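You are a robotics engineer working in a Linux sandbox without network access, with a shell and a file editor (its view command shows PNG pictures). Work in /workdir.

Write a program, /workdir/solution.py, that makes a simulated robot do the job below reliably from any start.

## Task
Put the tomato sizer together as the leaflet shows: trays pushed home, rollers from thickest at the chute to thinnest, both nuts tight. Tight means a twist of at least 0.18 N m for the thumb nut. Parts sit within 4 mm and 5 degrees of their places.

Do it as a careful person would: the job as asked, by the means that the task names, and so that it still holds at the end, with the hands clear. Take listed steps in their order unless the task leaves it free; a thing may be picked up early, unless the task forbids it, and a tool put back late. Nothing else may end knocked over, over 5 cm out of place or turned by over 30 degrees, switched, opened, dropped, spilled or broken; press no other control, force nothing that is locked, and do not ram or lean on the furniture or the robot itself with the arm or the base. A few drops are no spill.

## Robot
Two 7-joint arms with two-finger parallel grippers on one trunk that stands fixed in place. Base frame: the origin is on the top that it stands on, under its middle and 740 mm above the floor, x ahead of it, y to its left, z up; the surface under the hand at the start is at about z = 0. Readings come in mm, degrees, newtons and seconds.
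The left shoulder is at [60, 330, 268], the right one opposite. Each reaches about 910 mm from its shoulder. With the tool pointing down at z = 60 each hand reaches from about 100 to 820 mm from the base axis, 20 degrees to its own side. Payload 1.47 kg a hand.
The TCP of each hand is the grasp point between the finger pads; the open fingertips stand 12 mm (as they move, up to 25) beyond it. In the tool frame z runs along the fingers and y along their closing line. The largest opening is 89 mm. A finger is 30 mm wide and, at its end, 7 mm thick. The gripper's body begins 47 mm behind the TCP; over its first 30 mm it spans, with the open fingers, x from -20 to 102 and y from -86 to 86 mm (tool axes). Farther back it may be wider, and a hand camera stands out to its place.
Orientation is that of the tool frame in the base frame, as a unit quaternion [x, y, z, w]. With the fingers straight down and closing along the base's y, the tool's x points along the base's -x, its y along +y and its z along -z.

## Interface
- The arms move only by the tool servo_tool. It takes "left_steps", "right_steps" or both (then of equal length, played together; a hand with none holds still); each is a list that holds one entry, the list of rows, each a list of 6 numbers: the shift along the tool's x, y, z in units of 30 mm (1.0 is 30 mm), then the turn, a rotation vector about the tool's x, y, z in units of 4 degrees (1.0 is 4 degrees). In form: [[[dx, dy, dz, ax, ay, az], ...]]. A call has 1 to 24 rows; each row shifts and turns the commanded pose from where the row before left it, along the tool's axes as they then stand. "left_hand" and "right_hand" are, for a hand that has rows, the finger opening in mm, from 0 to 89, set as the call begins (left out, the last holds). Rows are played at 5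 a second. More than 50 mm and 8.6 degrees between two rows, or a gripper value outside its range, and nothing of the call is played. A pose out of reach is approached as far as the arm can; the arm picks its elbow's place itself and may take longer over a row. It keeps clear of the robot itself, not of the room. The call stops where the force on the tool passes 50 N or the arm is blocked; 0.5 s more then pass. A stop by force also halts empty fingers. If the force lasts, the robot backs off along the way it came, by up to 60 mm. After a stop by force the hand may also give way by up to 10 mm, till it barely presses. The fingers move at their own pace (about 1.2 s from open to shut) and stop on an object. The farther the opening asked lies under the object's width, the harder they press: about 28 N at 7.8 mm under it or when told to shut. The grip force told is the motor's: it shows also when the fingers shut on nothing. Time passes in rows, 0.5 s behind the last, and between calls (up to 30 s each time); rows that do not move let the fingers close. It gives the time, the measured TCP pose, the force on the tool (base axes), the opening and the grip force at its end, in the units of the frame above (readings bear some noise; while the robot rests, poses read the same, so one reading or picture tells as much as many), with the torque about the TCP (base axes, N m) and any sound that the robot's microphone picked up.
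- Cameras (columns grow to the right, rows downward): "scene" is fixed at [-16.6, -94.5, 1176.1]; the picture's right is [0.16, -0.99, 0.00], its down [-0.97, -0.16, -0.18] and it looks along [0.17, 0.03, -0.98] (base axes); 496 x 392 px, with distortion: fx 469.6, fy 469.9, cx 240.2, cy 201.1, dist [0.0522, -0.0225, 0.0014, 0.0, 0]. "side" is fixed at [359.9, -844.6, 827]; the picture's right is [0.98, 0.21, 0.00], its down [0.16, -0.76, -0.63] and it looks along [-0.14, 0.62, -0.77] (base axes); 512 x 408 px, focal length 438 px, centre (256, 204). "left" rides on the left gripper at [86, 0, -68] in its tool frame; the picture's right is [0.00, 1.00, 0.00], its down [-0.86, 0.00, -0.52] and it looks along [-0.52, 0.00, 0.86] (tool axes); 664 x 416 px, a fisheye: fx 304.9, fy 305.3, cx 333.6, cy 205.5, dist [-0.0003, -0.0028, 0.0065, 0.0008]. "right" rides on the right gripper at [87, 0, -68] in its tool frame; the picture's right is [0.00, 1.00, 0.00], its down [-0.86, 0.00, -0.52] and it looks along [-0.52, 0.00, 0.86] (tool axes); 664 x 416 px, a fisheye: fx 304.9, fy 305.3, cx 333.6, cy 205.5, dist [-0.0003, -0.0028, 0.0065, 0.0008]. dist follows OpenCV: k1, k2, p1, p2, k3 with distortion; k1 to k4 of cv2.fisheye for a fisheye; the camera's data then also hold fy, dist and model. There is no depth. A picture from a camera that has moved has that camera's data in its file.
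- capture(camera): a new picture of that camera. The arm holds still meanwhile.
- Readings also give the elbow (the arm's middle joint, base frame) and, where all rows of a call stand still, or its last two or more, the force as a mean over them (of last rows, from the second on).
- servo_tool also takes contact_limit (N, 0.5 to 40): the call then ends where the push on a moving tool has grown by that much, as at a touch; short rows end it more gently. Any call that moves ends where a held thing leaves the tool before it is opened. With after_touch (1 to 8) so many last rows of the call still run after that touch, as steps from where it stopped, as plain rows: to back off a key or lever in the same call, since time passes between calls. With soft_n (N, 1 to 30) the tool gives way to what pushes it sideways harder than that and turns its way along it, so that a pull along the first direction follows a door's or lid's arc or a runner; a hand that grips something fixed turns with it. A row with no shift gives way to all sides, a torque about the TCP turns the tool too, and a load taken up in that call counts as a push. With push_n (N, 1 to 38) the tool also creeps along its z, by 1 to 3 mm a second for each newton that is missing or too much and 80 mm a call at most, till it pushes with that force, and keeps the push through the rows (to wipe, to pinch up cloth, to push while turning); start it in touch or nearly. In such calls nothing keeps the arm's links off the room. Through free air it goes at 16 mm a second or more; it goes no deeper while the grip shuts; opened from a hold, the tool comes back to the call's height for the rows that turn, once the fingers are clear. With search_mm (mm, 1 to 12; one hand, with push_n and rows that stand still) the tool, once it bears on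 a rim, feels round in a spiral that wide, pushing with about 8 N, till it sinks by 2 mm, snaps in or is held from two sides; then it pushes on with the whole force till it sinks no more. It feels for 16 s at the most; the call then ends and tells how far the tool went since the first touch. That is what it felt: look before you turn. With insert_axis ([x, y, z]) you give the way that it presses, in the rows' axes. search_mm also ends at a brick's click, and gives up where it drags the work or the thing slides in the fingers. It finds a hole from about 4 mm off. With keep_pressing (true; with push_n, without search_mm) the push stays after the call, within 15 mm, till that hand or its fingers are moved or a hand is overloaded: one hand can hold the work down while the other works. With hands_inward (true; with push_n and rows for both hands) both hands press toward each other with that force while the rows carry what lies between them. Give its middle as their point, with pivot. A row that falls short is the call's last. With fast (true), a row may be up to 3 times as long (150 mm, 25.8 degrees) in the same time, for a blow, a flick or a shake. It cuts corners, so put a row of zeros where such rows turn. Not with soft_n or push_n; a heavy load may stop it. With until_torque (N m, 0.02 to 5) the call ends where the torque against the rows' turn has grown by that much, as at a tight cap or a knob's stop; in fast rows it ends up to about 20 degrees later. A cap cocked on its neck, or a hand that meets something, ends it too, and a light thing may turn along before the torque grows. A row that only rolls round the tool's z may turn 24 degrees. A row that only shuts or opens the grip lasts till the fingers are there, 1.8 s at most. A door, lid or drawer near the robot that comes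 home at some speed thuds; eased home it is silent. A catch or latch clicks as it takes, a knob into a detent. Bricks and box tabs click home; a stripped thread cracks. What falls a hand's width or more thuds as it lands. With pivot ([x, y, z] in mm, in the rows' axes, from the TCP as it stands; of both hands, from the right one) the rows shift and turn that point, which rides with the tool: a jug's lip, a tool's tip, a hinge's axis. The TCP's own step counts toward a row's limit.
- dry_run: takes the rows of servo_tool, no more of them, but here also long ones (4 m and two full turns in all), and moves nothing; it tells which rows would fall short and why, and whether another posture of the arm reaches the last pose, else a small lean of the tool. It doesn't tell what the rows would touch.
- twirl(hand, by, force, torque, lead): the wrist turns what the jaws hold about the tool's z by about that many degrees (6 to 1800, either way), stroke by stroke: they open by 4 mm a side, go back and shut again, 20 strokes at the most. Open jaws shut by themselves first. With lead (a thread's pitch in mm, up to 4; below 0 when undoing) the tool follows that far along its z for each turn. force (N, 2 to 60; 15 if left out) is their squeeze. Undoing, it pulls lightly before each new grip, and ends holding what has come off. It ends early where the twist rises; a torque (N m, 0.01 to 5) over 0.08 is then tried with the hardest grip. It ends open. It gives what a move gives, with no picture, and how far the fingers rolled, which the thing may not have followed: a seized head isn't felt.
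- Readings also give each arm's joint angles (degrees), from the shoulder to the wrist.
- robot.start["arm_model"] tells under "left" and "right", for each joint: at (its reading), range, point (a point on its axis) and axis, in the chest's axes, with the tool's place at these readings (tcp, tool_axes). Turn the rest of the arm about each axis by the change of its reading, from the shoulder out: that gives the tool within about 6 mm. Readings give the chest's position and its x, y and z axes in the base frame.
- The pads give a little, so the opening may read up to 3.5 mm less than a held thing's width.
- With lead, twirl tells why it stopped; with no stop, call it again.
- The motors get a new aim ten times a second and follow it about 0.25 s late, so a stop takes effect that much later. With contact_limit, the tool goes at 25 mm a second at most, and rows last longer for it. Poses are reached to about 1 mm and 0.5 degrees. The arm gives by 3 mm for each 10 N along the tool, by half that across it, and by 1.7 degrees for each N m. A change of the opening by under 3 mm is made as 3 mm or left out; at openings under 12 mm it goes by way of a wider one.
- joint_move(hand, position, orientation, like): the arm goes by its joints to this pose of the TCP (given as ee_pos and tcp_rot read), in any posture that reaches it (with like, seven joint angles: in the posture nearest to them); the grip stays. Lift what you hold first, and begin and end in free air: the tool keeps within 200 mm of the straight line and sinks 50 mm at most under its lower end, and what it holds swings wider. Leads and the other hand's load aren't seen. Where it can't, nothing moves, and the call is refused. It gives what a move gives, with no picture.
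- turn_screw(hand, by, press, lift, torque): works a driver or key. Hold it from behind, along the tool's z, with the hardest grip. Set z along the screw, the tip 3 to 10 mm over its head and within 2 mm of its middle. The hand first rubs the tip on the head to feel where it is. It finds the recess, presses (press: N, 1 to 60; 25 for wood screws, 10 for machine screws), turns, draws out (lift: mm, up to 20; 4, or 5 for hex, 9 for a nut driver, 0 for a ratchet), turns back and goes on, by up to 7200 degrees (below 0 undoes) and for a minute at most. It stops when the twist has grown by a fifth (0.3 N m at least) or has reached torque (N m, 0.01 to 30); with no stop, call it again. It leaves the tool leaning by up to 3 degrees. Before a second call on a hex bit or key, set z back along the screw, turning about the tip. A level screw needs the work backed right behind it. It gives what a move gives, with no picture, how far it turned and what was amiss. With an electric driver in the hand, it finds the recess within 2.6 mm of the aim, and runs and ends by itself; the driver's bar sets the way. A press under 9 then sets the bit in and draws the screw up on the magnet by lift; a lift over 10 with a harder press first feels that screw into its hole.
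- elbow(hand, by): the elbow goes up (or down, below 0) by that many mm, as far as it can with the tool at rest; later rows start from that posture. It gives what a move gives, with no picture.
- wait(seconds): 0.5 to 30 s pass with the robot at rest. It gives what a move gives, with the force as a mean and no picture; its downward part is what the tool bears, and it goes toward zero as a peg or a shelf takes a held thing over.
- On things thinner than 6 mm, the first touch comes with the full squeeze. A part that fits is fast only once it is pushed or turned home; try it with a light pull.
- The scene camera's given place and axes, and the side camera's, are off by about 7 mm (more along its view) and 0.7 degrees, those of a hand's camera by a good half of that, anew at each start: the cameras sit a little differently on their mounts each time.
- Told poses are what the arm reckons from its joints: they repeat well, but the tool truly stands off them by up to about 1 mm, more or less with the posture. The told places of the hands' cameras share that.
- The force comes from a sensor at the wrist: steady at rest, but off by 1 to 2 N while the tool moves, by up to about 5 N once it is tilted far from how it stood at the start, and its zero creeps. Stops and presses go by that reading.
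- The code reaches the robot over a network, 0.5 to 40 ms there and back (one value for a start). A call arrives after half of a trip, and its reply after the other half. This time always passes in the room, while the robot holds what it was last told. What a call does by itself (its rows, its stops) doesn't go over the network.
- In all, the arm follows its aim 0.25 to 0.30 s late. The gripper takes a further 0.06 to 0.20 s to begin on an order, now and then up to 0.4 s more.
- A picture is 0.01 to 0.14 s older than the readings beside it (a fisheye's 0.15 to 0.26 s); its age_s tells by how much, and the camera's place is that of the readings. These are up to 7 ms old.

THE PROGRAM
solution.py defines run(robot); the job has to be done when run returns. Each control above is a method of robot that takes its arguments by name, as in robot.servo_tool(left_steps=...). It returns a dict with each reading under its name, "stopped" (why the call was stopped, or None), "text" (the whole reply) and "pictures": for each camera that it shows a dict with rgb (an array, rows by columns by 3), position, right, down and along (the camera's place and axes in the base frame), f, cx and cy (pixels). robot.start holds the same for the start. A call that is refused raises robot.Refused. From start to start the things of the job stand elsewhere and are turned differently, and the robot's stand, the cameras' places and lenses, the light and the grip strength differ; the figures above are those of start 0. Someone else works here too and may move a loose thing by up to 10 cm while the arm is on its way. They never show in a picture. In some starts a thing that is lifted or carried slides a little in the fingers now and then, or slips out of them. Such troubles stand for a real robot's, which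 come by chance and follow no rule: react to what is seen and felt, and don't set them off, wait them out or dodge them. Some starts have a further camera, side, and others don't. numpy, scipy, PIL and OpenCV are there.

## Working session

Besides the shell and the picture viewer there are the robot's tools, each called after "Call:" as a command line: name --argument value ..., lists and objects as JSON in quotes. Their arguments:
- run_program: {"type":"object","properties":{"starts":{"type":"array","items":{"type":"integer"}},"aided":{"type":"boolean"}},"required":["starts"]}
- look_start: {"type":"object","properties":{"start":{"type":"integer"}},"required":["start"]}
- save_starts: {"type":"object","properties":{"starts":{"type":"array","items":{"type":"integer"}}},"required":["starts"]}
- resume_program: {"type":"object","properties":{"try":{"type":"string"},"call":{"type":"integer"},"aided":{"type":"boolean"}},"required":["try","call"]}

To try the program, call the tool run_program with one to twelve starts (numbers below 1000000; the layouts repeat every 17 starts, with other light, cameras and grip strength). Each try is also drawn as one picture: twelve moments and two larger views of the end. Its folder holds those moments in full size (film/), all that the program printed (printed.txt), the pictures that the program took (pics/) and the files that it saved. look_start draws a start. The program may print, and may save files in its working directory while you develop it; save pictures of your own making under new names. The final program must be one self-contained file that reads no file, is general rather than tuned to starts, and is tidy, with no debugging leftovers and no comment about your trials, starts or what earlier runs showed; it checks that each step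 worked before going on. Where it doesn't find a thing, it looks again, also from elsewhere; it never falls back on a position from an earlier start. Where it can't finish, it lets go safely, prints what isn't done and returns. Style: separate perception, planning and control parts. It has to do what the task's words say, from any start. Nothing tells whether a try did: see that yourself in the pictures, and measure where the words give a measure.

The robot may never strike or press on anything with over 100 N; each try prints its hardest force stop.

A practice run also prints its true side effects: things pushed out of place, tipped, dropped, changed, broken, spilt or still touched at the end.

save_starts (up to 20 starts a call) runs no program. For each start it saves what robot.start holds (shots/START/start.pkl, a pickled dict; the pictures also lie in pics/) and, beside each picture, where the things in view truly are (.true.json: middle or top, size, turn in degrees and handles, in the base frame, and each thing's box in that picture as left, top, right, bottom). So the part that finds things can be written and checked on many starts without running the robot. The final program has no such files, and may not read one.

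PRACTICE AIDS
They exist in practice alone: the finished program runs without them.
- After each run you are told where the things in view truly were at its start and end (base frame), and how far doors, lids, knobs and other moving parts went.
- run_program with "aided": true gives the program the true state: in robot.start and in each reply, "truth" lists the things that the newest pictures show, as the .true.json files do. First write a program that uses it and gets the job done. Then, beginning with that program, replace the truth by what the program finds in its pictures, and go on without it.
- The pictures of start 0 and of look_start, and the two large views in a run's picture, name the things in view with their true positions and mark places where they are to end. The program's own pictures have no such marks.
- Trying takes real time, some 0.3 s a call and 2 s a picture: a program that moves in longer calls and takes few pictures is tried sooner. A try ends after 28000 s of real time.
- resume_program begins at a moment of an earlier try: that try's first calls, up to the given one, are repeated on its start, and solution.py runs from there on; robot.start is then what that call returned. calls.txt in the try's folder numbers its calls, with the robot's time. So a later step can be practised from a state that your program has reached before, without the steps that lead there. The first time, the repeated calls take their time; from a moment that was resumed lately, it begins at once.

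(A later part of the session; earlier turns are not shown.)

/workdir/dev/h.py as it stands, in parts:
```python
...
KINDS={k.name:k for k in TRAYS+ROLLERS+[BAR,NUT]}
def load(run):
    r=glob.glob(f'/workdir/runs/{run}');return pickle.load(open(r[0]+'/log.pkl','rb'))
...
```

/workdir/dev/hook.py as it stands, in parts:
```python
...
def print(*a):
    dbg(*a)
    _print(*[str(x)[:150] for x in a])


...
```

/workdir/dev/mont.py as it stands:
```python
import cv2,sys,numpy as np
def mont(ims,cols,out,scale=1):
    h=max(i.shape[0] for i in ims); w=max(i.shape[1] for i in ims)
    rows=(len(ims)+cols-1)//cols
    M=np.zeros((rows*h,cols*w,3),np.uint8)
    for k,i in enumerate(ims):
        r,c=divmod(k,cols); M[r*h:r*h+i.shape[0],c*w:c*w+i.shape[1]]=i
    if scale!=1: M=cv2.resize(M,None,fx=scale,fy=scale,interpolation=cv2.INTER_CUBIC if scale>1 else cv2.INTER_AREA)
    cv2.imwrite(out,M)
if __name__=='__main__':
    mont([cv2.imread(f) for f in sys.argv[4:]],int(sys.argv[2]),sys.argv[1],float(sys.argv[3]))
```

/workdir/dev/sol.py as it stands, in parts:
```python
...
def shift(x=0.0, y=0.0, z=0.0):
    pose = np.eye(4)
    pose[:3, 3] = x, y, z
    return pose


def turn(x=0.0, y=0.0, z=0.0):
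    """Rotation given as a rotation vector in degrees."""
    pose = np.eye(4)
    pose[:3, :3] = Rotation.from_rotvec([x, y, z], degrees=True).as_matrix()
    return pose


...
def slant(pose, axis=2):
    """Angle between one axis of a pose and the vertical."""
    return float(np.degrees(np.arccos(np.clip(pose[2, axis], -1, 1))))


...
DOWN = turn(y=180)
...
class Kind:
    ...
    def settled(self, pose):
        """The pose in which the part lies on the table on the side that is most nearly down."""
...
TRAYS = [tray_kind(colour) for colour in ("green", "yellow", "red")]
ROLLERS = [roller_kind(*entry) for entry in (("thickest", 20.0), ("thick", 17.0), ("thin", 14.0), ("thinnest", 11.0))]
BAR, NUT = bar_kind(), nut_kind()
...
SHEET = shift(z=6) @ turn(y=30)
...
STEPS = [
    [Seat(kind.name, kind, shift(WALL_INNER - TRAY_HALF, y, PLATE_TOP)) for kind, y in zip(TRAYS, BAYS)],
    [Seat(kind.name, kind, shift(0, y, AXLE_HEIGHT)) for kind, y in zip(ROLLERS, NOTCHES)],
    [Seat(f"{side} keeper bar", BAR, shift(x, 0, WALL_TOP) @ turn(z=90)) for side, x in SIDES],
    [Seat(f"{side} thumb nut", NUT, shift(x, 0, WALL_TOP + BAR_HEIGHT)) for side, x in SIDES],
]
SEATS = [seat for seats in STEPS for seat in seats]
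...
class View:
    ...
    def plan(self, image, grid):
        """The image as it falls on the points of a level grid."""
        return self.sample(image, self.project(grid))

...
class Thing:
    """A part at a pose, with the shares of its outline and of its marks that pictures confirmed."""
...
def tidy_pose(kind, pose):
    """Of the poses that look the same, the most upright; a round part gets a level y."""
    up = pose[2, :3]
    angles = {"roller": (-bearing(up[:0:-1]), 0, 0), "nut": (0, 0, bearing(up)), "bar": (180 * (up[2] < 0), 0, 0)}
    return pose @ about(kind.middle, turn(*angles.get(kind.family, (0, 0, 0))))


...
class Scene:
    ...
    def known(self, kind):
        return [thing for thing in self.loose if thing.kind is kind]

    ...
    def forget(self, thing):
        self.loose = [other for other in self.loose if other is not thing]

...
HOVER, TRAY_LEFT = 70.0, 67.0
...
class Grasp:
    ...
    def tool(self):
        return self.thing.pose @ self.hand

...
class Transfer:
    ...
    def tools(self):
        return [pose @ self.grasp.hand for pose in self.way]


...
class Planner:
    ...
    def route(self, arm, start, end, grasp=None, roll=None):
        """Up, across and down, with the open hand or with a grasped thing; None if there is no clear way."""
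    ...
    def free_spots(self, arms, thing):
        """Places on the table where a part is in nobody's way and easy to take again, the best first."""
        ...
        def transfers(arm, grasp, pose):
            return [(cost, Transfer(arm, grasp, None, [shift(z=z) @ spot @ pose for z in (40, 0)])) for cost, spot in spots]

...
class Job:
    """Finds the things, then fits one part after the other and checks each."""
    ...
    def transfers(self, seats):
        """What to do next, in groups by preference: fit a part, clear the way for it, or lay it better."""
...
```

```bash
cd /workdir && sed -n 330,603p src/c_see.py
```

```text
    def confuses(self, eye, points):
        return hidden(eye, eye + 3 * (points - eye), self.alike)


@dataclass
class Exposed:
    """The edges of a model at a pose that can be seen in spite of a cover."""
    model: object
    pose: np.ndarray
    cover: Cover

    def edges(self, eye):
        points, along, inward = self.model.edges(eye)
        sight = apply(self.pose, eye), apply(self.pose, points)
        keep = ~self.cover.hides(*sight) & ~self.cover.confuses(*sight)
        return points[keep], along[keep], inward[keep]


def refit(views, thing, reach, cover=Cover([], []), spread=(20, 20, 0, 0, 0, 15), axes=None):
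    """Fits a part that lies within reach (mm) of where it is thought to be.

    spread tells how far it may shift and turn in the given axes (else level ones at its middle).
    """
    kind, axes = thing.kind, shift(*thing.middle) if axes is None else axes
    if kind.family == "roller":
        cover = Cover(cover.solids + [(thing.pose, np.array(AXLES))], cover.alike)
    if kind is NUT and abs(thing.pose[2, 2]) > 0.99:
        spread = (*spread[:5], 0)
    own, scale = inverse(axes) @ thing.pose, np.mean([view.scale(thing.middle) for view in views])
    widest, tolerance = max(reach * scale, 3.0), max(1.0, 0.7 * scale)

    def terms(model, colour):
        return [Term(view, Exposed(model, thing.pose, cover),
                     lambda x, toward=inverse(view.pose) @ axes: toward @ step(x) @ own, colour) for view in views]

    def support(group):
        expected = [term.expected for term in group]
        return np.dot([term.support(x, tolerance) for term in group], expected) / max(sum(expected), 1)

    outlines, marks = terms(kind, kind.colour), terms(kind.marks, None)
    x = fit(outlines + marks * int(scale > 1.1 and kind.family != "tray"), spread,
            np.geomspace(widest, 2.0, 3 + int(np.log2(widest))))
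    for term in marks:
        term.match(x, 2.0)
    steepness = -unit(thing.middle - views[0].pose[:3, 3])[2]
    return Thing(kind, axes @ step(x) @ own, support(outlines),
                 support(marks) if sum(term.expected for term in marks) > 6 else 0.5,
                 max(term.shown for term in outlines), support(outlines) ** 2 * steepness * np.sqrt(scale))


def find_in_hand(view, thing, cover, lifted):
    """Fits a held part. Still on its ground it may lie off centre; lifted it may have sunk or tilted."""
    axes = level_axes(apply(view.tool, [0, 0, 17]), view.tool[:3, 1])
    if lifted:
        spread = {"nut": (0, 0.2, 5, 0, 0, 0), "bar": (0, 0.2, 5, 0, 5, 0.3)}.get(thing.kind.family, (1, 0.2, 5, 0, 5, 0.3))
        starts = [shift(z=z) @ turn(y=tilt * spread[4]) for z, tilt in ((0, 0), (-5, 0), (-3, 1.5), (-3, -1.5))]
    else:
        spread, starts = (5, 0.2, 0, 0, 0, 0.3), [shift(x=x) for x in (0, 6, -6)]
    fits = [refit([view], Thing(thing.kind, axes @ start @ inverse(axes) @ thing.pose), 4, cover, spread, axes)
            for start in starts]
    return max(fits, key=lambda fitted: fitted.merit + 0.05 * (fitted is fits[0]))


def patches(view, colour, height):
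    """Patches of a colour, taken to lie at that height: pose along the patch, length, width."""
    mask = cv2.morphologyEx((view.mask(colour) * view.usable()).astype(np.uint8), cv2.MORPH_OPEN, np.ones((3, 3)))
    eye = view.pose[:3, 3]
    for contour in cv2.findContours(mask, cv2.RETR_EXTERNAL, cv2.CHAIN_APPROX_NONE)[0]:
        rays = view.rays(contour[:, 0].astype(float))
        if len(rays) < 14 or rays[:, 2].max() > -0.25:
            continue
        outline = eye + rays * (height - eye[2]) / rays[:, 2:]
        centre, (length, width), heading = cv2.minAreaRect(outline[:, :2].astype(np.float32))
        if length < width:
            length, width, heading = width, length, heading + 90
        yield shift(*centre) @ turn(z=heading), length, width


def identify(view, kinds, place, length, width, racked):
    """The part, of one of these kinds and the right way up, that a patch shows whole; else None."""
    fits = []
    for kind in kinds:
        low, high = kind.boxes.min(axis=(0, 1)), kind.boxes.max(axis=(0, 1))
        tab = low[0] + high[0]
        if 0.85 * (kind.size[0] - tab) < length < 1.2 * (kind.size[0] - tab) + 25 and -0.4 < width / kind.size[1] - 1 < 2:
            for heading in (0, 180) if tab else (0,):
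                pose = place @ turn(z=heading) @ shift(x=-tab / 2) @ (shift(z=RACK_HEIGHT) if racked else kind.sides[0])
                walls = [(pose @ shift(z=-RACK_HEIGHT), RACK_BOXES[:2])] if racked else []
                fits.append(refit([view], Thing(kind, pose), 12, Cover(walls, [])))
    best = max(fits, key=lambda thing: thing.merit, default=None)
    return best if best and best.support > 0.72 and best.shown > 0.75 else None


class Carving:
    """The room round a place, in cells: where several views show a colour, and where they rule it out."""
    CELL = 4.0

    def __init__(self, views, colour, near, cover):
        self.corner = np.r_[near[:2] - 180, -6.0]
        cells = np.moveaxis(np.indices((91, 91, 40)), 0, 3) * self.CELL + self.corner
        flat = cells.reshape(len(cells), -1, 3)
        shown = np.array([view.plan(view.mask(colour), flat).ravel() > 0.5 for view in views])
        clear = np.array([view.plan(view.usable(), flat).ravel() > 0.99 for view in views])
        points, fresh = flat.reshape(-1, 3), shown & clear
        wanted = np.flatnonzero(fresh.any(axis=0))
        for k, view in enumerate(views):
            clear[k, wanted] &= ~cover.hides(view.pose[:3, 3], points[wanted])
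            fresh[k, wanted] &= clear[k, wanted] & ~cover.confuses(view.pose[:3, 3], points[wanted])
        empty = ((clear & ~shown).any(axis=0) | (points[:, 2] < 0)).reshape(cells.shape[:3])
        filled = (fresh.sum(axis=0) >= 2).reshape(empty.shape) & ~empty
        self.field = ndimage.gaussian_filter(filled - ndimage.distance_transform_edt(empty).clip(0, 8) / 2, 0.7)
        labels, _ = ndimage.label(ndimage.binary_dilation(filled))
        sizes = np.bincount(labels[filled], minlength=1)
        self.lumps = [cells[filled & (labels == label)] for label in np.argsort(-sizes)[:4] if sizes[label] > 25]

    def best_pose(self, kind, lump):
        """The pose in which a part best fills a lump, by a narrowing random search."""
        chance, points = np.random.default_rng(0), (kind.points - kind.middle)[::len(kind.points) // 120 + 1]
        places, turns = lump[chance.integers(len(lump), size=2000)], Rotation.random(2000, 0)
        for scatter in np.geomspace(15, 1, 14):
            spots = (places[:, None] + points @ turns.as_matrix().transpose(0, 2, 1) - self.corner) / self.CELL
            score = ndimage.map_coordinates(self.field, np.moveaxis(spots, 2, 0), order=1, cval=-1).mean(axis=1)
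            order = np.argsort(-score)
            pose = shift(*places[order[0]]) @ turn(*turns[order[0]].as_rotvec(degrees=True))
            kept, noise = np.tile(order[:80], 10), chance.normal(0, scatter, (2, 800, 3)) * (np.arange(800) >= 80)[:, None]
            places, turns = places[kept] + 0.6 * noise[0], Rotation.from_rotvec(noise[1], degrees=True) * turns[kept]
        return pose @ shift(*-kind.middle)


def tidy_pose(kind, pose):
    """Of the poses that look the same, the most upright; a round part gets a level y."""
    up = pose[2, :3]
    angles = {"roller": (-bearing(up[:0:-1]), 0, 0), "nut": (0, 0, bearing(up)), "bar": (180 * (up[2] < 0), 0, 0)}
    return pose @ about(kind.middle, turn(*angles.get(kind.family, (0, 0, 0))))


def locate(views, kind, near, cover):
    """A part that may lie anywhere near a place and any way up, from several views; else None."""
    variants = {"tray": [turn(z=z) @ turn(x=x) for z in (0, 180) for x in (0, 90, 180, 270)],
                "bar": [turn(x=x) for x in (0, 45, 90, 135)], "roller": [np.eye(4)],
                "nut": [turn(z=z) @ turn(x=x) for x, z in ((0, 0), (180, 0), (90, 0), (90, 90), (90, 180), (90, 270))]}
    carving = Carving(views, kind.colour, near, cover)
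    for lump in carving.lumps:
        rough, fits = carving.best_pose(kind, lump), []
        for variant in variants[kind.family]:
            thing = Thing(kind, rough @ about(kind.middle, variant))
            for reach in (7, 3):
                thing = refit(views, thing, reach, cover, (8, 8, 8, 12, 12, 12))
            thing.pose = tidy_pose(kind, thing.pose)
            flat = Thing(kind, kind.settled(thing.pose))
            if abs(flat.middle[2] - thing.middle[2]) < 5:
                fits.append((0.08, refit(views, flat, 3, cover)))
            if thing.lowest > -3:
                fits.append((0.0, thing))
        _, best = max(fits, key=lambda entry: entry[0] + entry[1].merit, default=(0, None))
        if best: dbg('  locate', kind.name, len(views), len(lump), best.middle, round(slant(best.pose)), round(best.lowest, 1), round(best.support, 2), round(best.marked, 2), round(best.shown, 2), sorted({(round(b + t.merit, 2), round(slant(t.pose))) for b, t in fits})[::-1][:4])  # DEV
        if best and best.support > 0.6 and best.shown > 0.3:
            best.quality = np.inf
            return best
    return None


class Scene:
    """What is known of the table: the sizer, the leaflet, the rack and the parts.

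    upset holds the colours of which a part has fallen; one view doesn't tell how these lie.
    """
    WORK_AREA = box((-400, 340), (-560, 510), (-50, 200))
    MAST = np.eye(4), np.array([box((-50, 50), (-50, 50), (0, 1000))])
    UNSEEN = np.array([box((90, 350), (-260, 260), (0, 130)), box((160, 350), (-260, 260), (130, 270))])

    def __init__(self, shoulders):
        self.sizer = self.leaflet = self.rack = None
        self.loose, self.fitted, self.hints, self.upset = [], {}, [], set()
        self.rack_filled = 0
        self.columns = [(shift(*at), np.array([box((-55, 55), (-55, 55), (0, 400))])) for at in shoulders]

    def fixtures(self):
        """Until the leaflet has been seen, all the room behind the sizer counts as taken."""
        leaflet = (self.sizer, self.UNSEEN) if self.leaflet is None else (self.leaflet, SHEET_BOXES)
        solids = [self.MAST, (self.sizer, SIZER_BOXES), (self.sizer, SURROUNDINGS), leaflet, (self.rack, RACK_BOXES)]
        return [solid for solid in solids if solid[0] is not None]

    def things(self, without=None):
        return [thing for thing in self.loose + list(self.fitted.values()) if thing is not without]

    def solids(self, without=None):
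        return self.fixtures() + [thing.solid for thing in self.things(without)]

    def cover(self, colour, without=None):
        alike = [(thing.pose, thing.kind.boxes + [[-2.5], [2.5]]) for thing in self.things(without)
                 if thing.kind.colour == colour]
        alike += [(self.leaflet, SHEET_BOXES), (self.rack if colour == "black" else None, RACK_BOXES)]
        return Cover([solid for solid in self.solids(without) + self.columns if solid[1] is not self.UNSEEN],
                     [solid for solid in alike if solid[0] is not None])

    def within(self, point):
        local = apply(inverse(self.sizer), point)
        return (self.WORK_AREA[0] < local).all() and (local < self.WORK_AREA[1]).all()

    def known(self, kind):
        return [thing for thing in self.loose if thing.kind is kind]

    def missing(self, kind):
        return sum(seat.kind is kind for seat in SEATS) > sum(thing.kind is kind for thing in self.things())

    def forget(self, thing):
        self.loose = [other for other in self.loose if other is not thing]

    def hint(self, kind, point):
        self.hints.insert(0, (kind.colour, shift(*point[:2]), kind.size[0] * kind.size[1]))

    def gone(self, view, thing):
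        """Whether the view shows the place of a thing without it."""
        eye = view.pose[:3, 3]
        outline = apply(thing.pose, thing.kind.edges(apply(inverse(thing.pose), eye))[0])
        points = 0.7 * outline + 0.3 * thing.middle
        pixels = view.project(points)[:, None]
        seen = view.sample(view.usable(), pixels)[:, 0] > 0.99
        seen &= ~self.cover(thing.kind.colour, thing).hides(eye, points)
        return (unit(thing.middle - eye)[2] < -0.5 and seen.mean() > 0.6
                and view.sample(view.mask(thing.kind.colour), pixels)[seen].mean() < 0.2)

    def notice(self, view):
        """Takes over what a view shows of the loose parts. Patches that it can't name become hints."""
        eye, close = view.pose[:3, 3], view.tool is not None
        self.loose = [thing for thing in self.loose if not (close and self.gone(view, thing))]
        for kinds in COLOUR_GROUPS:
            colour, kinds = kinds[0].colour, [kind for kind in kinds if self.missing(kind) or self.known(kind)]
            explained = [solid for solid in [(self.leaflet, SHEET_BOXES)] if self.leaflet is not None]
            explained += [(thing.pose, thing.kind.boxes + [[-4], [4]]) for thing in self.fitted.values()
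                          if thing.kind.colour == colour]
            for place, length, width in patches(view, colour, kinds[0].size[2] / 2) if kinds else ():
                centre = apply(place, [0, 0, kinds[0].size[2] / 2])
                if not self.within(centre) or hidden(eye, centre[None], explained)[0]:
                    continue
                thing = close and colour not in self.upset and identify(view, kinds, place, length, width, self.racked(kinds, centre))
                if thing:
                    self.add(thing)
                elif width > 0.4 * kinds[-1].size[1] and length < 1.5 * kinds[0].size[0] + 60:
                    self.hints.append((colour, place, length * width))
        self.find_rack()

    def racked(self, kinds, point):
        """Whether a part seen at a point is to be taken as a roller in the rack."""
        return kinds[0].family == "roller" and (
            self.rack_filled < len(ROLLERS) or (np.abs(apply(inverse(self.rack), point)[:2]) < [45, 125]).all())

    def add(self, thing):
        """Takes a part over, unless it is known better already or would have to lie inside the sizer."""
        single = thing.kind.family in ("tray", "roller")
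        rivals = [old for old in self.loose if old.kind.colour == thing.kind.colour
                  and (old.overlaps(thing) or single and old.kind is thing.kind)]
        inside = (np.abs(apply(inverse(self.sizer), thing.middle)[:2]) < [WALL_OUTER, WALL_HALF]).all()
        if thing.quality == np.inf or not inside and all(thing.quality > old.quality or not old.overlaps(thing) for old in rivals):
            self.loose = [old for old in self.loose if old not in rivals] + [thing]

    def leads(self, kind):
        """Places where an unnamed patch of a part's colour was seen, the likeliest first."""
        area = kind.size[0] * kind.size[1]
        hints = sorted((hint for hint in self.hints if hint[0] == kind.colour),
                       key=lambda hint: abs(np.log(hint[2] / area)))
        taken = [shift(*thing.middle) for thing in self.things() if thing.kind.colour == kind.colour]
        for _, place, _ in hints:
            if all(distance(place, other) > 20 for other in taken):
                yield place[:3, 3]

    def find_rack(self):
        racked = [thing for thing in self.loose
                  if thing.kind.family == "roller" and abs(thing.pose[2, 3] - RACK_HEIGHT) < 2]
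        if len(racked) >= max(self.rack_filled, 1) and "blue" not in self.upset:
            centre = np.mean([thing.pose[:2, 3] for thing in racked], axis=0)
            self.rack, self.rack_filled = shift(*centre) @ turn(z=bearing(racked[0].pose[:, 0])), len(racked)
```

```bash
cd /workdir && cat dev/t.py; cat dev/t11.py; ls runs | tail -20; ls runs/015* | head -30
```

```text
import sys,glob,json,time,pickle; sys.path.insert(0,'/workdir/dev')
from mont import mont
from sol import *
np.set_printoptions(precision=2,suppress=True,linewidth=220)
def toolof(r,h):
    T=shift(*r[h+'_ee_pos']);T[:3,:3]=Rotation.from_quat(r[h+'_tcp_rot']).as_matrix();return T
def full(p): return {**p,'rgb':cv2.imdecode(p['rgb'],1)}
def views(run,want=None):
    L=pickle.load(open(f'/workdir/runs/{run}/log.pkl','rb'));out=[];tag='';last=L[0][2]
    for i,(n,kw,r) in enumerate(L):
        if n=='tag': tag=kw
        elif n=='capture':
            c=kw['camera']
            t=tag if c in('left','right') else c
            if want and not t.startswith(want): continue
            p=full(r['pictures'][c])
            v=View(p,toolof(last,c),last[c+'_finger_gap'],HAND_CAMERA) if c in('left','right') else View(p)
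            v.side=c;v.tag=t;v.truth=r.get('truth');v.n=i;out.append(v)
        elif 'left_ee_pos' in r: last=r
    return out
def remount(v,m): v.mount=m;v.pose=v.tool@m;v._cache={}
def bgr(v,g=None):
    g=g or 150/v.level
    return np.clip(v.picture['rgb'][...,::-1].astype(float)*g,0,255).astype(np.uint8)
def draw(v,items,sc=2,g=None,mask=True,flip=True):
    im=bgr(v,g)
    if mask: im[v.usable()<.5]//=2;im[v.usable()<.5]+=np.uint8([40,0,40])
    im=cv2.resize(im,None,fx=sc,fy=sc,interpolation=cv2.INTER_CUBIC)
    for m,T in items:
        P=m.edges((inverse(T)@v.pose)[:3,3])[0]
        for p in v.project(apply(T,P)): cv2.circle(im,tuple((np.clip((p+.5)*sc-.5,-99,9999)*16).astype(int).tolist()),16 if sc>1 else 10,(255,255,0) if getattr(m,'colour','')!='blue' else (0,255,255),-1,shift=4)
    return np.ascontiguousarray(im[::-1,::-1]) if flip and v.tool is not None else im
G=[r.split('/')[-1] for r in sorted(glob.glob('/workdir/runs/01[01]_*'),key=lambda r:int(r.split('start')[1]))]
FR={0:(350,-105),1:(398,-354),2:(403,45),3:(402,-152),4:(398,-151),5:(402,48),6:(397,-54),7:(400,-52),8:(400,-3),9:(402,-157),10:(398,-452),11:(353,-59),12:(401,-448),13:(396,-59),14:(396,-252),15:(400,-154),16:(350,-102)}
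def layout(run): return int(run.split('start')[1])%17
from h import *
import collections
def sizer_of(run): return [r['sizer'] for n,kw,r in load(run) if n=='note' and kw=='confirm'][0]
E=collections.defaultdict(list)
for run in sys.argv[1:]:
  F=sizer_of(run);prev=None
  for i,c,last,make,(tag,d),truth in shots(run):
    if c in('left','right') and last[c+'_finger_gap']<55 and truth:
        T=toolof(last,c);tip=apply(T,[0,0,17]);t=min(truth,key=lambda t:np.linalg.norm(np.array(t['centre'])-tip))
        if np.linalg.norm(np.array(t['centre'])-tip)>45 or (t['tilt']>90 and 'nut' in t['name']): continue
        lifted=T[2,3]>48
        if not lifted:
            if tag!='hold': 
                if 'nut' not in t['name']: prev=None;continue
                d=dict(kind='thumb nut',hand=hand_pose([0,0,29.4]))
            k=KINDS[d['kind']];hand=d['hand']
        elif prev is None: continue
        else: k,hand=prev
        v=make();P=T@inverse(hand)
        if not lifted and k.family!='roller': P=shift(z=-P[2,3])@P
        th=find_in_hand(v,Thing(k,P),[(F,SIZER_BOXES)],lifted);prev=k,inverse(th.pose)@T
        m=k.middle+([-14,0,0] if k.family=='tray' else 0);e=apply(inverse(T)@th.pose,m)-apply(inverse(T),t['centre'])
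        E[k.family,lifted].append([*e,th.support,th.marked])
        if abs(e).max()>1.6 or th.support<.6 or th.marked<.45 and k.family!='tray': print(run,i,k.name,lifted,e,round(th.support,2),round(th.marked,2),six_of(inverse(P)@th.pose),t['tilt'])
for k,e in sorted(E.items()): e=np.array(e);print(k,len(e),e.mean(0),e.std(0),e[:,3:].min(0))
012_start0
013_start0
014_start1
014_start2
014_start3
014_start4
014_start5
014_start6
015_start10
015_start11
015_start12
015_start13
015_start14
015_start15
015_start16
015_start5
015_start6
015_start7
015_start8
015_start9
runs/015_start10:
calls.txt
dbg.txt
film
film.png
log.pkl
pics
printed.txt
solution.py

runs/015_start11:
calls.txt
dbg.txt
film
film.png
log.pkl
pics
printed.txt
solution.py

runs/015_start12:
calls.txt
dbg.txt
film
film.png
log.pkl
pics
printed.txt
solution.py
```

```bash
cd /workdir/dev && cat t5.py; cat t12.py; cat ../runs/015_start7/dbg.txt | head -70; python - <<'E'
from h import *
L=load('015_start7')
print([(i,n,kw,list(r.keys())) for i,(n,kw,r) in enumerate(L) if n=='note'][:5])
print(L[0][2]['truth'][:20])
E
```

```text
from t import *
cal=pickle.load(open('dev/cal.pkl','rb'))
def truthpose(t):
    c=np.array(t['centre'],float)
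    if 'tray' in t['name']: return shift(*c[:2])@turn(z=t['yaw']+90)@shift(14)
    if 'roller' in t['name']: return shift(*c)@turn(z=t['yaw']+90)
    return shift(*c[:2])@turn(z=t['yaw'])
if __name__=='__main__':
  E={};scenes={}
  for run in G:
    vs=views(run,('survey','leaflet'));false=[];t0=time.time();allt={}
    S=Scene([(60,-330),(60,330)]);S.sizer=cal[run]['F']
    for v in vs:
        remount(v,cal[run].get(v.side+'2',cal[run][v.side]))
        for t in v.truth: allt[t['name'],tuple(np.round(t['centre'],-1))]=t
        if v.tag=='leaflet': S.leaflet=find_leaflet(v,S.sizer)
    for v in vs: S.notice(v)
    ok=[]
    for th in S.loose:
        c=[t for t in allt.values() if (th.kind.name==t['name'] or th.kind.family=='tray'==t['name'][-4:]) and distance(truthpose(t),th.pose)<12]
        if c:
            e=six_of(inverse(truthpose(c[0]))@th.pose);e[5]=wrap(six_of(th.pose)[5]-six_of(truthpose(c[0]))[5],{'tray':360,'nut':1e-3}.get(th.kind.family,180))
            E.setdefault(th.kind.family,[]).append(e);ok.append(f'{th.kind.name.split()[0]} {th.support:.2f}')
        else: false.append((th.kind.name,(th.pose[:3,3]-cal[run]['F'][:3,3]).round().tolist(),round(th.support,2)))
    print(run,len(ok),round(time.time()-t0,1),*ok,'FALSE',false)
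  for k,e in E.items(): e=np.array(e);print(k,e.mean(0),e.std(0),abs(e).max(0))
from h import *
ims=[]
for run,ns in (('015_start11',(60,100)),('015_start14',(60,160))):
    F=[r['sizer'] for n,kw,r in load(run) if n=='note' and kw=='confirm'][0]
    best=[]
    for i,c,last,make,_,truth in shots(run):
        if c in('left','right') and truth and last[c+'_finger_gap']>80:
            t=[t for t in truth if t['name']=='roller rack']
            if t:
                T=toolof(last,c)@HAND_CAMERA;p=apply(inverse(T),apply(F,[-150,90,0]));best.append((np.hypot(p[0],p[1]*1.5)/p[2]+p[2]/500 if p[2]>0 else 9,i,make,t[0]))
    for _,i,make,t in sorted(best,key=lambda b:b[0])[:2]:
        v=make();im=cv2.resize(bgr(v),None,fx=2,fy=2,interpolation=cv2.INTER_CUBIC);R=shift(*t['centre'][:2])@turn(z=t['yaw']+90);print(t)
        for T,B in ((R,RACK_BOXES),(F@shift(-119,58,4),TRAYS[0].boxes)):
            for b in B:
                for p in v.project(apply(T,[p for p in box_points(b,4) if (np.isclose(p,b[0])|np.isclose(p,b[1])).sum()>1])): cv2.circle(im,tuple((p*2).astype(int).tolist()),1,(0,255,255),-1)
        c=(v.project(apply(F,[[-170,110,0]]))[0]*2).astype(int);im=cv2.copyMakeBorder(im,300,300,300,300,0)[c[1]:c[1]+600,c[0]:c[0]+600];ims.append(im[::-1,::-1])
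mont(ims,2,'v/m1.png')
calibrate left 3 [400.2 -54.8   0.2   0.    0.   -0. ] 0.89 #26
calibrate right 3 [400.2 -55.    0.1   0.    0.    0. ] 0.91 #42
known [('green tray', [328.0, -379.0, 0.0]), ('yellow tray', [241.0, -507.0, 0.0]), ('red tray', [152.0, -205.0, 0.0]), ('keeper bar', [514.0, -385.0, 0.0]), ('keeper bar', [420.0, -382.0, 0.0]), ('thin roller', [248.0, 160.0, 30.0]), ('thickest roller', [244.0, 218.0, 30.0]), ('thinnest roller', [240.0, 276.0, 30.0]), ('thick roller', [236.0, 333.0, 30.0]), ('thumb nut', [342.0, 186.0, 0.0]), ('thumb nut', [366.0, 336.0, 0.0])] True True #59
  try right green tray [ 251.   -10.2   37.5 -182.5   -0.    -0. ] [ 388.    59.1   53.6 -239.1   -0.    -0. ] 68.0 True True #60
PLAN green tray right 114.0 #62
  refit green tray [ 0.1 -0.1  0.   0.   0.  -0.2] 0.88 1.0 #64
  hold [ 0.9 -0.1  1.1  0.  -0.   0.1] 0.8 0.57 #69
  hold [ 0.5 -0.   0.1 -0.   0.  -0. ] 0.96 0.5 #74
  tray height -0.1 #77
  push -0.1 [-8.4 -2.2  3.9] None #86
  confirm green tray [ 0.3 -0.9  0.9  0.   0.3  0.1] 0.98 0.76 #90
  try right yellow tray [ 241.3  -48.7   37.5 -300.3   -0.    -0. ] [339.6  54.1  53.6 -54.1  -0.   -0. ] 68.0 True True #92
PLAN yellow tray right 164.1 #94
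  refit yellow tray [-0.7 -0.5 -0.   0.   0.   0.1] 0.98 1.0 #96
  hold [ 1.4  0.1  0.3 -0.   0.  -0.1] 0.88 0.53 #101
Trying again: the right arm stopped on its way: stopped in row 5 (right hand): the held thing left the tool; the commanded pose is now the measured one. #103
  LOST at [ 220.1 -511.7  108.4] from [ 240.4 -507.6    0. ] gap 36.8 174.7 #103
  TRUTH yellow tray [([-23, 57, 21], 0), ([-178, -445, 17], 0), ([-241, -138, 17], 0)] #111
  try right yellow tray [ 228.6  -47.6   37.5 -320.8   -0.    -0. ] [339.6  54.1  53.6 -54.1  -0.   -0. ] 68.0 True True #112
PLAN yellow tray right 190.9 #113
  refit yellow tray [-0.2 -0.1  0.   0.   0.  -0.3] 0.98 1.0 #115
  hold [-0.2  0.1  0.3 -0.  -0.   0. ] 0.86 0.78 #120
  hold [-0.1  0.   0.5  0.  -0.6 -0. ] 0.92 0.75 #127
  tray height -0.4 #130
  push -0.5 [-10.4   1.    1.7] None #140
  confirm yellow tray [ 0.6 -0.8  1.3 -0.   0.1  0.1] 1.0 0.74 #144
  try right red tray [ 180.9   54.7   37.2 -172.6    0.   -10. ] [291.9  48.   53.3 -48.   -0.  -10. ] 68.0 True True #146
PLAN red tray right 252.0 #147
  refit red tray [-0.5 -0.2  0.   0.   0.   0. ] 0.95 1.0 #149
  hold [ 0.7 -0.2 -0.7  0.   0.   0. ] 0.92 0.5 #154
  hold [-0.   0.2  1.  -0.  -0.8 -0.1] 0.95 0.31 #160
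  tray height -0.0 #163
  push -0.2 [-1.1  0.  -0.1] stopped in row 10 (right hand): touch #173
  confirm red tray [ 0.1 -0.8  1.6  0.   0.4  0. ] 0.96 0.71 #177
  try left thickest roller [ 215.1  -31.4   44.  -215.4    0.    -0. ] [ 454.2  -41.5  118.2 -221.5   -0.    -0. ] 58.0 True True #180
PLAN thickest roller left 314.1 #182
  refit thickest roller [ 0.4  0.   0.   0.   0.  -0.2] 0.91 1.0 #184
  hold [-1.5 -0.   0.9  0.   0.4 -0. ] 0.95 0.5 #191
  lay -0.0 [-0.1  0.1 -1. ] #194
  confirm thickest roller [ 1.9 -0.4  0.5 -0.  -0.   0. ] 0.94 1.0 #199
  try left thick roller [ 181.5    1.2   43.7 -182.7   -0.   -14. ] [ 497.1  -45.9  117.9 -225.9   -0.   -14. ] 52.0 True True #201
PLAN thick roller left 342.5 #202
  refit thick roller [ 0.5  0.7  0.   0.   0.  -0. ] 0.89 1.0 #204
Trying again: the left arm stopped on its way: stopped in row 5 (left hand): the held thing left the tool; the commanded pose is now the measured one. #208
  LOST at [242.2 334.2 114.7] from [236.  334.2  30. ] gap 0.8 351.7 #208
  TRUTH thick roller [([-164, 388, 30], 11)] #216
  try left thick roller [ 182.9    1.1   43.7 -182.8   -0.   -14. ] [ 497.1  -45.9  117.9 -225.9   -0.   -14. ] 52.0 True True #217
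PLAN thick roller left 367.8 #218
  refit thick roller [-0.3 -0.2  0.   0.   0.  -0.2] 0.92 1.0 #220
  hold [-0.4 -0.1  1.2  0.  -6.2  0. ] 1.0 0.5 #227
  lay 1.6 [-0.8  0.5  0.9] #230
  confirm thick roller [ 2.6  0.1  1.4 -0.  -0.4  0.1] 0.94 1.0 #235
  try left thin roller [ 253.2  -42.1   44.9 -226.    -0.    -0. ] [ 534.9  -50.5  119.1 -230.5   -0.    -0. ] 46.0 True True #237
PLAN thin roller left 396.3 #238
  refit thin roller [-0.1  0.2  0.   0.   0.  -0.1] 0.97 1.0 #240
  hold [-0.4 -0.1 -0.9 -0.   0.9 -0. ] 1.0 0.5 #247
  lay 1.2 [ 0.  -0.3 -0.6] #250
  confirm thin roller [ 2.  -0.3  1.7 -0.  -0.2 -0.1] 0.94 1.0 #255
  try left thinnest roller [ 193.3  -16.1   44.2 -199.9   -0.   -14. ] [575.7 -54.5 118.4 -54.5   0.  -14. ] 40.0 True True #257
PLAN thinnest roller left 424.4 #258
  refit thinnest roller [ 0.4  0.5  0.   0.   0.  -0.1] 0.89 1.0 #260
  hold [-0.7  0.  -1.7 -0.   0.9 -0. ] 0.66 0.5 #268
  lay 0.8 [ 0.1 -0.1  0.6] #271
  confirm thinnest roller [-1.1  0.3  0.5 -0.1  0.5 -0. ] 0.97 1.0 #276
  try right keeper bar [ 457.3   -6.9   29.  -244.1    0.    -0. ] [ 479.   35.  134. -125.    0.   -0.] 34.0 True True #280
PLAN back keeper bar right 469.5 #281
  refit keeper bar [-0.1  1.1  0.   0.   0.  -0.1] 0.99 0.91 #283
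  hold [ 0.3 -0.   0.3 -0.  -0.  -0.1] 1.0 1.0 #288
  hold [-0.  -0.1  4.4 -0.  -0.3  0. ] 0.83 1.0 #294
  lay -0.3 [-0.1 -0.9 -0.4] #297
[(69, 'note', 'hold', ['kind', 'side', 'mount', 'hand', 'fitted']), (74, 'note', 'hold', ['kind', 'side', 'mount', 'hand', 'fitted']), (90, 'note', 'confirm', ['seat', 'side', 'mount', 'sizer']), (101, 'note', 'hold', ['kind', 'side', 'mount', 'hand', 'fitted']), (120, 'note', 'hold', ['kind', 'side', 'mount', 'hand', 'fitted'])]
[{'name': 'catch tray', 'centre': [314.0, -376.0, 17.0], 'size': [50.0, 134.0, 34.0], 'yaw': -103.0, 'tilt': 0, 'foot_top_z': [0.0, 34.0]}, {'name': 'catch tray', 'centre': [227.0, -510.0, 17.0], 'size': [50.0, 134.0, 34.0], 'yaw': -79.0, 'tilt': 0, 'foot_top_z': [0.0, 34.0]}, {'name': 'catch tray', 'centre': [159.0, -193.0, 17.0], 'size': [50.0, 134.0, 34.0], 'yaw': 152.0, 'tilt': 0, 'foot_top_z': [0.0, 34.0]}, {'name': 'thickest roller', 'centre': [243.0, 218.0, 30.0], 'size': [40.0, 124.0, 40.0], 'yaw': -86.0, 'tilt': 11, 'foot_top_z': [6.0, 53.0]}, {'name': 'thick roller', 'centre': [235.0, 334.0, 30.0], 'size': [34.0, 124.0, 34.0], 'yaw': -86.0, 'tilt': 11, 'foot_top_z': [10.0, 50.0]}, {'name': 'thin roller', 'centre': [247.0, 160.0, 30.0], 'size': [28.0, 124.0, 28.0], 'yaw': -86.0, 'tilt': 11, 'foot_top_z': [14.0, 46.0]}, {'name': 'thinnest roller', 'centre': [239.0, 276.0, 30.0], 'size': [22.0, 124.0, 22.0], 'yaw': -86.0, 'tilt': 11, 'foot_top_z': [17.0, 43.0]}, {'name': 'keeper bar', 'centre': [419.0, -382.0, 6.0], 'size': [250.0, 16.0, 12.0], 'yaw': -94.0, 'tilt': 0, 'foot_top_z': [0.0, 12.0]}, {'name': 'keeper bar', 'centre': [513.0, -385.0, 6.0], 'size': [250.0, 16.0, 12.0], 'yaw': -71.0, 'tilt': 0, 'foot_top_z': [0.0, 12.0]}, {'name': 'thumb nut', 'centre': [342.0, 186.0, 9.0], 'size': [28.0, 28.0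, 17.0], 'yaw': 83.0, 'tilt': 0, 'foot_top_z': [0.0, 17.0]}, {'name': 'thumb nut', 'centre': [366.0, 336.0, 9.0], 'size': [28.0, 28.0, 17.0], 'yaw': 87.0, 'tilt': 0, 'foot_top_z': [0.0, 17.0]}, {'name': 'leaflet', 'centre': [603.0, -33.0, 133.0], 'size': [420.0, 193.0, 265.0], 'yaw': -87.0, 'tilt': 0, 'foot_top_z': [0.0, 265.0]}, {'name': 'roller rack', 'centre': [242.0, 246.0, 17.0], 'size': [220.0, 120.0, 34.0], 'yaw': -86.0, 'tilt': 0, 'foot_top_z': [0.0, 34.0]}]
```

```bash
cd /workdir/dev && cat > fake.py <<'E'
from h import *
import sol
sol.dbg=lambda *a:print(*a)
sol.note=lambda *a,**k:None
class FakeRobot:
    class Refused(Exception): pass
    def __init__(s,start): s.start=start
def scene_of(run,skip=()):
    L=load(run);start=L[0][2];job=Job(FakeRobot(start));S=job.scene
    F=[r['sizer'] for n,kw,r in L if n=='note' and 'sizer' in r][0];S.sizer=F
    for a in job.arms: a.sizer=F
    T={}
    for n,kw,r in L[:62]:
        for t in (r.get('truth') or []) if n!='note' else []: T.setdefault((t['name'],tuple(np.round(np.array(t['centre'])/20))),t)
    trays=list(TRAYS)
    for t in T.values():
        c=np.array(t['centre'],float);n=t['name']
        if 'tray' in n and trays: S.loose.append(Thing(trays.pop(0),shift(*c[:2])@turn(z=t['yaw']+90)@shift(14)))
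        elif n=='roller rack': S.rack=shift(*c[:2])@turn(z=t['yaw']+90);S.rack_filled=4
        elif 'roller' in n: S.loose.append(Thing(KINDS[n],shift(*c)@turn(z=t['yaw']+90)))
        elif n in KINDS: S.loose.append(Thing(KINDS[n],shift(*c[:2])@turn(z=t['yaw'])))
        elif n=='leaflet': S.leaflet=shift(*c[:2])@turn(z=t['yaw']+90)@shift(-96)@SHEET
    return job
def fit_up_to(job,k):
    S=job.scene
    for seat in SEATS[:k]:
        S.forget(S.known(seat.kind)[0]);S.fitted[seat]=Thing(seat.kind,S.sizer@seat.home)
def show(plan):
    g=plan.grasp
    return (plan.arm.side,'seat' if plan.seat else 'aside','grasp slant',round(slant(g.tool@DOWN)),'w',g.width,g.opening,'-> slant',round(slant(plan.way[-1])),'tool',round(slant(plan.tools()[-1]@DOWN)),'fall',round(Thing(g.thing.kind,plan.way[-1]).lowest,1),'at',plan.way[-1][:2,3].round().tolist(),'settles',round(slant(g.thing.kind.settled(plan.way[-1]))))
E
cat > t13.py <<'E'
from fake import *
run=sys.argv[1]
cases=[(9,NUT,turn(180)),(9,NUT,turn(0,90)),(9,NUT,turn(z=70)@turn(0,90)),(9,NUT,turn(z=200)@turn(0,70)),(7,BAR,turn(z=30)@turn(90)),(0,TRAYS[0],turn(z=30)@turn(90)),(0,TRAYS[0],turn(z=60)@turn(180)),(3,ROLLERS[0],turn(z=20)),(6,ROLLERS[3],turn(z=20))]
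for k,kind,P in cases:
    job=scene_of(run);fit_up_to(job,k);S=job.scene
    old=S.known(kind)[0]
    spot=job.planner.free_spots(job.arms,old)[3][1]
    old.pose=tidy_pose(kind,shift(*spot[:2,3])@kind.settled(P))
    for o in S.known(kind)[1:]: S.forget(o)
    print('==',kind.name,round(slant(old.pose)),spot[:2,3].round())
    for move in range(5):
        t0=time.time();seats=next(filter(None,map(job.waiting,STEPS)))[:1];plan=None
        for plans in job.transfers(seats):
            for p in itertools.islice(plans,60):
                if job.planner.route(p.arm,shift(z=HOVER)@p.grasp.tool,p.tools()[0],p.grasp): plan=p;break
            if plan: break
        print('  ',round(time.time()-t0,1),plan and show(plan))
        if not plan or plan.seat: break
        plan.grasp.thing.pose=tidy_pose(plan.grasp.thing.kind,plan.grasp.thing.kind.settled(plan.way[-1]))
E
python t13.py 015_start7
```

```text
Traceback (most recent call last):
  File "/workdir/dev/t13.py", line 5, in <module>
    job=scene_of(run);fit_up_to(job,k);S=job.scene
  File "/workdir/dev/fake.py", line 20, in scene_of
    elif 'roller' in n: S.loose.append(Thing(KINDS[n],shift(*c)@turn(z=t['yaw']+90)))
                                             ~~~~~^^^
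KeyError: 'guide roller'
```

```bash
cd /workdir/dev && sed -i "s/elif 'roller' in n: S.loose/elif 'roller' in n and n in KINDS: S.loose/" fake.py && python t13.py 015_start7; python - <<'E'
from h import *
import collections
L=load('015_start7');T={}
for n,kw,r in L:
    for t in (r.get('truth') or []) if n!='note' else []: T.setdefault(t['name'],t)
for t in T.values(): print(t)
E
```

```text
== thumb nut 180 [480. 265.]
   0.7 ('left', 'aside', 'grasp slant', 28, 'w', np.float64(27.0), np.float64(45.0), '-> slant', 90, 'tool', 62, 'fall', np.float64(0.1), 'at', [472.0, 265.0], 'settles', 90)
   0.4 ('left', 'aside', 'grasp slant', 28, 'w', np.float64(27.0), np.float64(45.0), '-> slant', 0, 'tool', 62, 'fall', np.float64(6.0), 'at', [480.0, 265.0], 'settles', 0)
   0.1 ('left', 'seat', 'grasp slant', 0, 'w', np.float64(27.0), np.float64(45.0), '-> slant', 0, 'tool', 0, 'fall', np.float64(90.1), 'at', [452.0, -55.0], 'settles', 0)
== thumb nut 90 [480. 265.]
   0.4 ('left', 'aside', 'grasp slant', 28, 'w', np.float64(27.0), np.float64(45.0), '-> slant', 0, 'tool', 62, 'fall', np.float64(6.0), 'at', [480.0, 265.0], 'settles', 0)
   0.1 ('left', 'seat', 'grasp slant', 0, 'w', np.float64(27.0), np.float64(45.0), '-> slant', 0, 'tool', 0, 'fall', np.float64(90.1), 'at', [452.0, -55.0], 'settles', 0)
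== thumb nut 90 [480. 265.]
   0.5 ('left', 'aside', 'grasp slant', 28, 'w', np.float64(27.0), np.float64(45.0), '-> slant', 0, 'tool', 62, 'fall', np.float64(6.0), 'at', [480.0, 265.0], 'settles', 0)
   0.1 ('left', 'seat', 'grasp slant', 0, 'w', np.float64(27.0), np.float64(45.0), '-> slant', 0, 'tool', 0, 'fall', np.float64(90.1), 'at', [452.0, -55.0], 'settles', 0)
== thumb nut 90 [480. 265.]
   0.5 ('left', 'aside', 'grasp slant', 55, 'w', np.float64(27.0), np.float64(45.0), '-> slant', 0, 'tool', 35, 'fall', np.float64(0.1), 'at', [480.0, 265.0], 'settles', 0)
   0.1 ('left', 'seat', 'grasp slant', 0, 'w', np.float64(27.0), np.float64(45.0), '-> slant', 0, 'tool', 0, 'fall', np.float64(90.1), 'at', [452.0, -55.0], 'settles', 0)
== keeper bar 90 [ 320. -455.]
   0.5 ('right', 'aside', 'grasp slant', 0, 'w', np.float64(12.0), np.float64(30.0), '-> slant', 42, 'tool', 48, 'fall', np.float64(6.4), 'at', [320.0, -451.0], 'settles', 0)
   0.1 ('right', 'seat', 'grasp slant', 0, 'w', np.float64(16.0), np.float64(34.0), '-> slant', 0, 'tool', 0, 'fall', np.float64(78.1), 'at', [452.0, -55.0], 'settles', 0)
== green tray 90 [ 560. -175.]
   0.4 ('right', 'aside', 'grasp slant', 0, 'w', np.float64(34.0), np.float64(52.0), '-> slant', 42, 'tool', 48, 'fall', np.float64(0.1), 'at', [549.0, -175.0], 'settles', 0)
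   0.3 ('right', 'seat', 'grasp slant', 0, 'w', np.float64(50.0), np.float64(68.0), '-> slant', 0, 'tool', 0, 'fall', np.float64(4.1), 'at', [324.0, 3.0], 'settles', 0)
== green tray 180 [ 560. -175.]
   0.5 ('right', 'aside', 'grasp slant', 0, 'w', np.float64(50.0), np.float64(68.0), '-> slant', 120, 'tool', 60, 'fall', np.float64(8.2), 'at', [560.0, 210.0], 'settles', 90)
   0.3 ('left', 'aside', 'grasp slant', 0, 'w', np.float64(34.0), np.float64(52.0), '-> slant', 42, 'tool', 48, 'fall', np.float64(0.1), 'at', [560.0, 214.0], 'settles', 0)
   0.2 ('left', 'seat', 'grasp slant', 0, 'w', np.float64(50.0), np.float64(68.0), '-> slant', 0, 'tool', 0, 'fall', np.float64(4.1), 'at', [324.0, 3.0], 'settles', 0)
== thickest roller 0 [520. 265.]
   0.2 ('left', 'seat', 'grasp slant', 0, 'w', np.float64(40.0), np.float64(58.0), '-> slant', 0, 'tool', 0, 'fall', np.float64(50.1), 'at', [400.0, 29.0], 'settles', 0)
== thinnest roller 0 [520. 265.]
   0.1 ('left', 'seat', 'grasp slant', 0, 'w', np.float64(22.0), np.float64(40.0), '-> slant', 0, 'tool', 0, 'fall', np.float64(59.1), 'at', [400.0, -139.0], 'settles', 0)
{'name': 'catch tray', 'centre': [314.0, -376.0, 17.0], 'size': [50.0, 134.0, 34.0], 'yaw': -103.0, 'tilt': 0, 'foot_top_z': [0.0, 34.0]}
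{'name': 'thickest roller', 'centre': [243.0, 218.0, 30.0], 'size': [40.0, 124.0, 40.0], 'yaw': -86.0, 'tilt': 11, 'foot_top_z': [6.0, 53.0]}
{'name': 'thick roller', 'centre': [235.0, 334.0, 30.0], 'size': [34.0, 124.0, 34.0], 'yaw': -86.0, 'tilt': 11, 'foot_top_z': [10.0, 50.0]}
{'name': 'thin roller', 'centre': [247.0, 160.0, 30.0], 'size': [28.0, 124.0, 28.0], 'yaw': -86.0, 'tilt': 11, 'foot_top_z': [14.0, 46.0]}
{'name': 'thinnest roller', 'centre': [239.0, 276.0, 30.0], 'size': [22.0, 124.0, 22.0], 'yaw': -86.0, 'tilt': 11, 'foot_top_z': [17.0, 43.0]}
{'name': 'keeper bar', 'centre': [419.0, -382.0, 6.0], 'size': [250.0, 16.0, 12.0], 'yaw': -94.0, 'tilt': 0, 'foot_top_z': [0.0, 12.0]}
{'name': 'thumb nut', 'centre': [342.0, 186.0, 9.0], 'size': [28.0, 28.0, 17.0], 'yaw': 83.0, 'tilt': 0, 'foot_top_z': [0.0, 17.0]}
{'name': 'leaflet', 'centre': [603.0, -33.0, 133.0], 'size': [420.0, 193.0, 265.0], 'yaw': -87.0, 'tilt': 0, 'foot_top_z': [0.0, 265.0]}
{'name': 'roller rack', 'centre': [242.0, 246.0, 17.0], 'size': [220.0, 120.0, 34.0], 'yaw': -86.0, 'tilt': 0, 'foot_top_z': [0.0, 34.0]}
{'name': 'peel plate', 'centre': [425.0, 525.0, 36.0], 'size': [60.0, 3.0, 60.0], 'yaw': -90.0, 'tilt': 0, 'foot_top_z': [6.0, 66.0]}
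{'name': 'guide roller', 'centre': [265.0, 490.0, 25.0], 'size': [26.0, 26.0, 50.0], 'yaw': -90.0, 'tilt': 0, 'foot_top_z': [0.0, 50.0]}
{'name': 'retaining cap', 'centre': [345.0, 490.0, 8.0], 'size': [20.0, 20.0, 16.0], 'yaw': -90.0, 'tilt': 0, 'foot_top_z': [0.0, 16.0]}
{'name': 'plate stand', 'centre': [425.0, 525.0, 8.0], 'size': [70.0, 40.0, 15.0], 'yaw': -90.0, 'tilt': 0, 'foot_top_z': [0.0, 15.0]}
{'name': 'crate', 'centre': [391.0, -798.0, -240.0], 'size': [600.0, 400.0, 200.0], 'yaw': 0.0, 'tilt': 0, 'foot_top_z': [-340.0, -140.0]}
```

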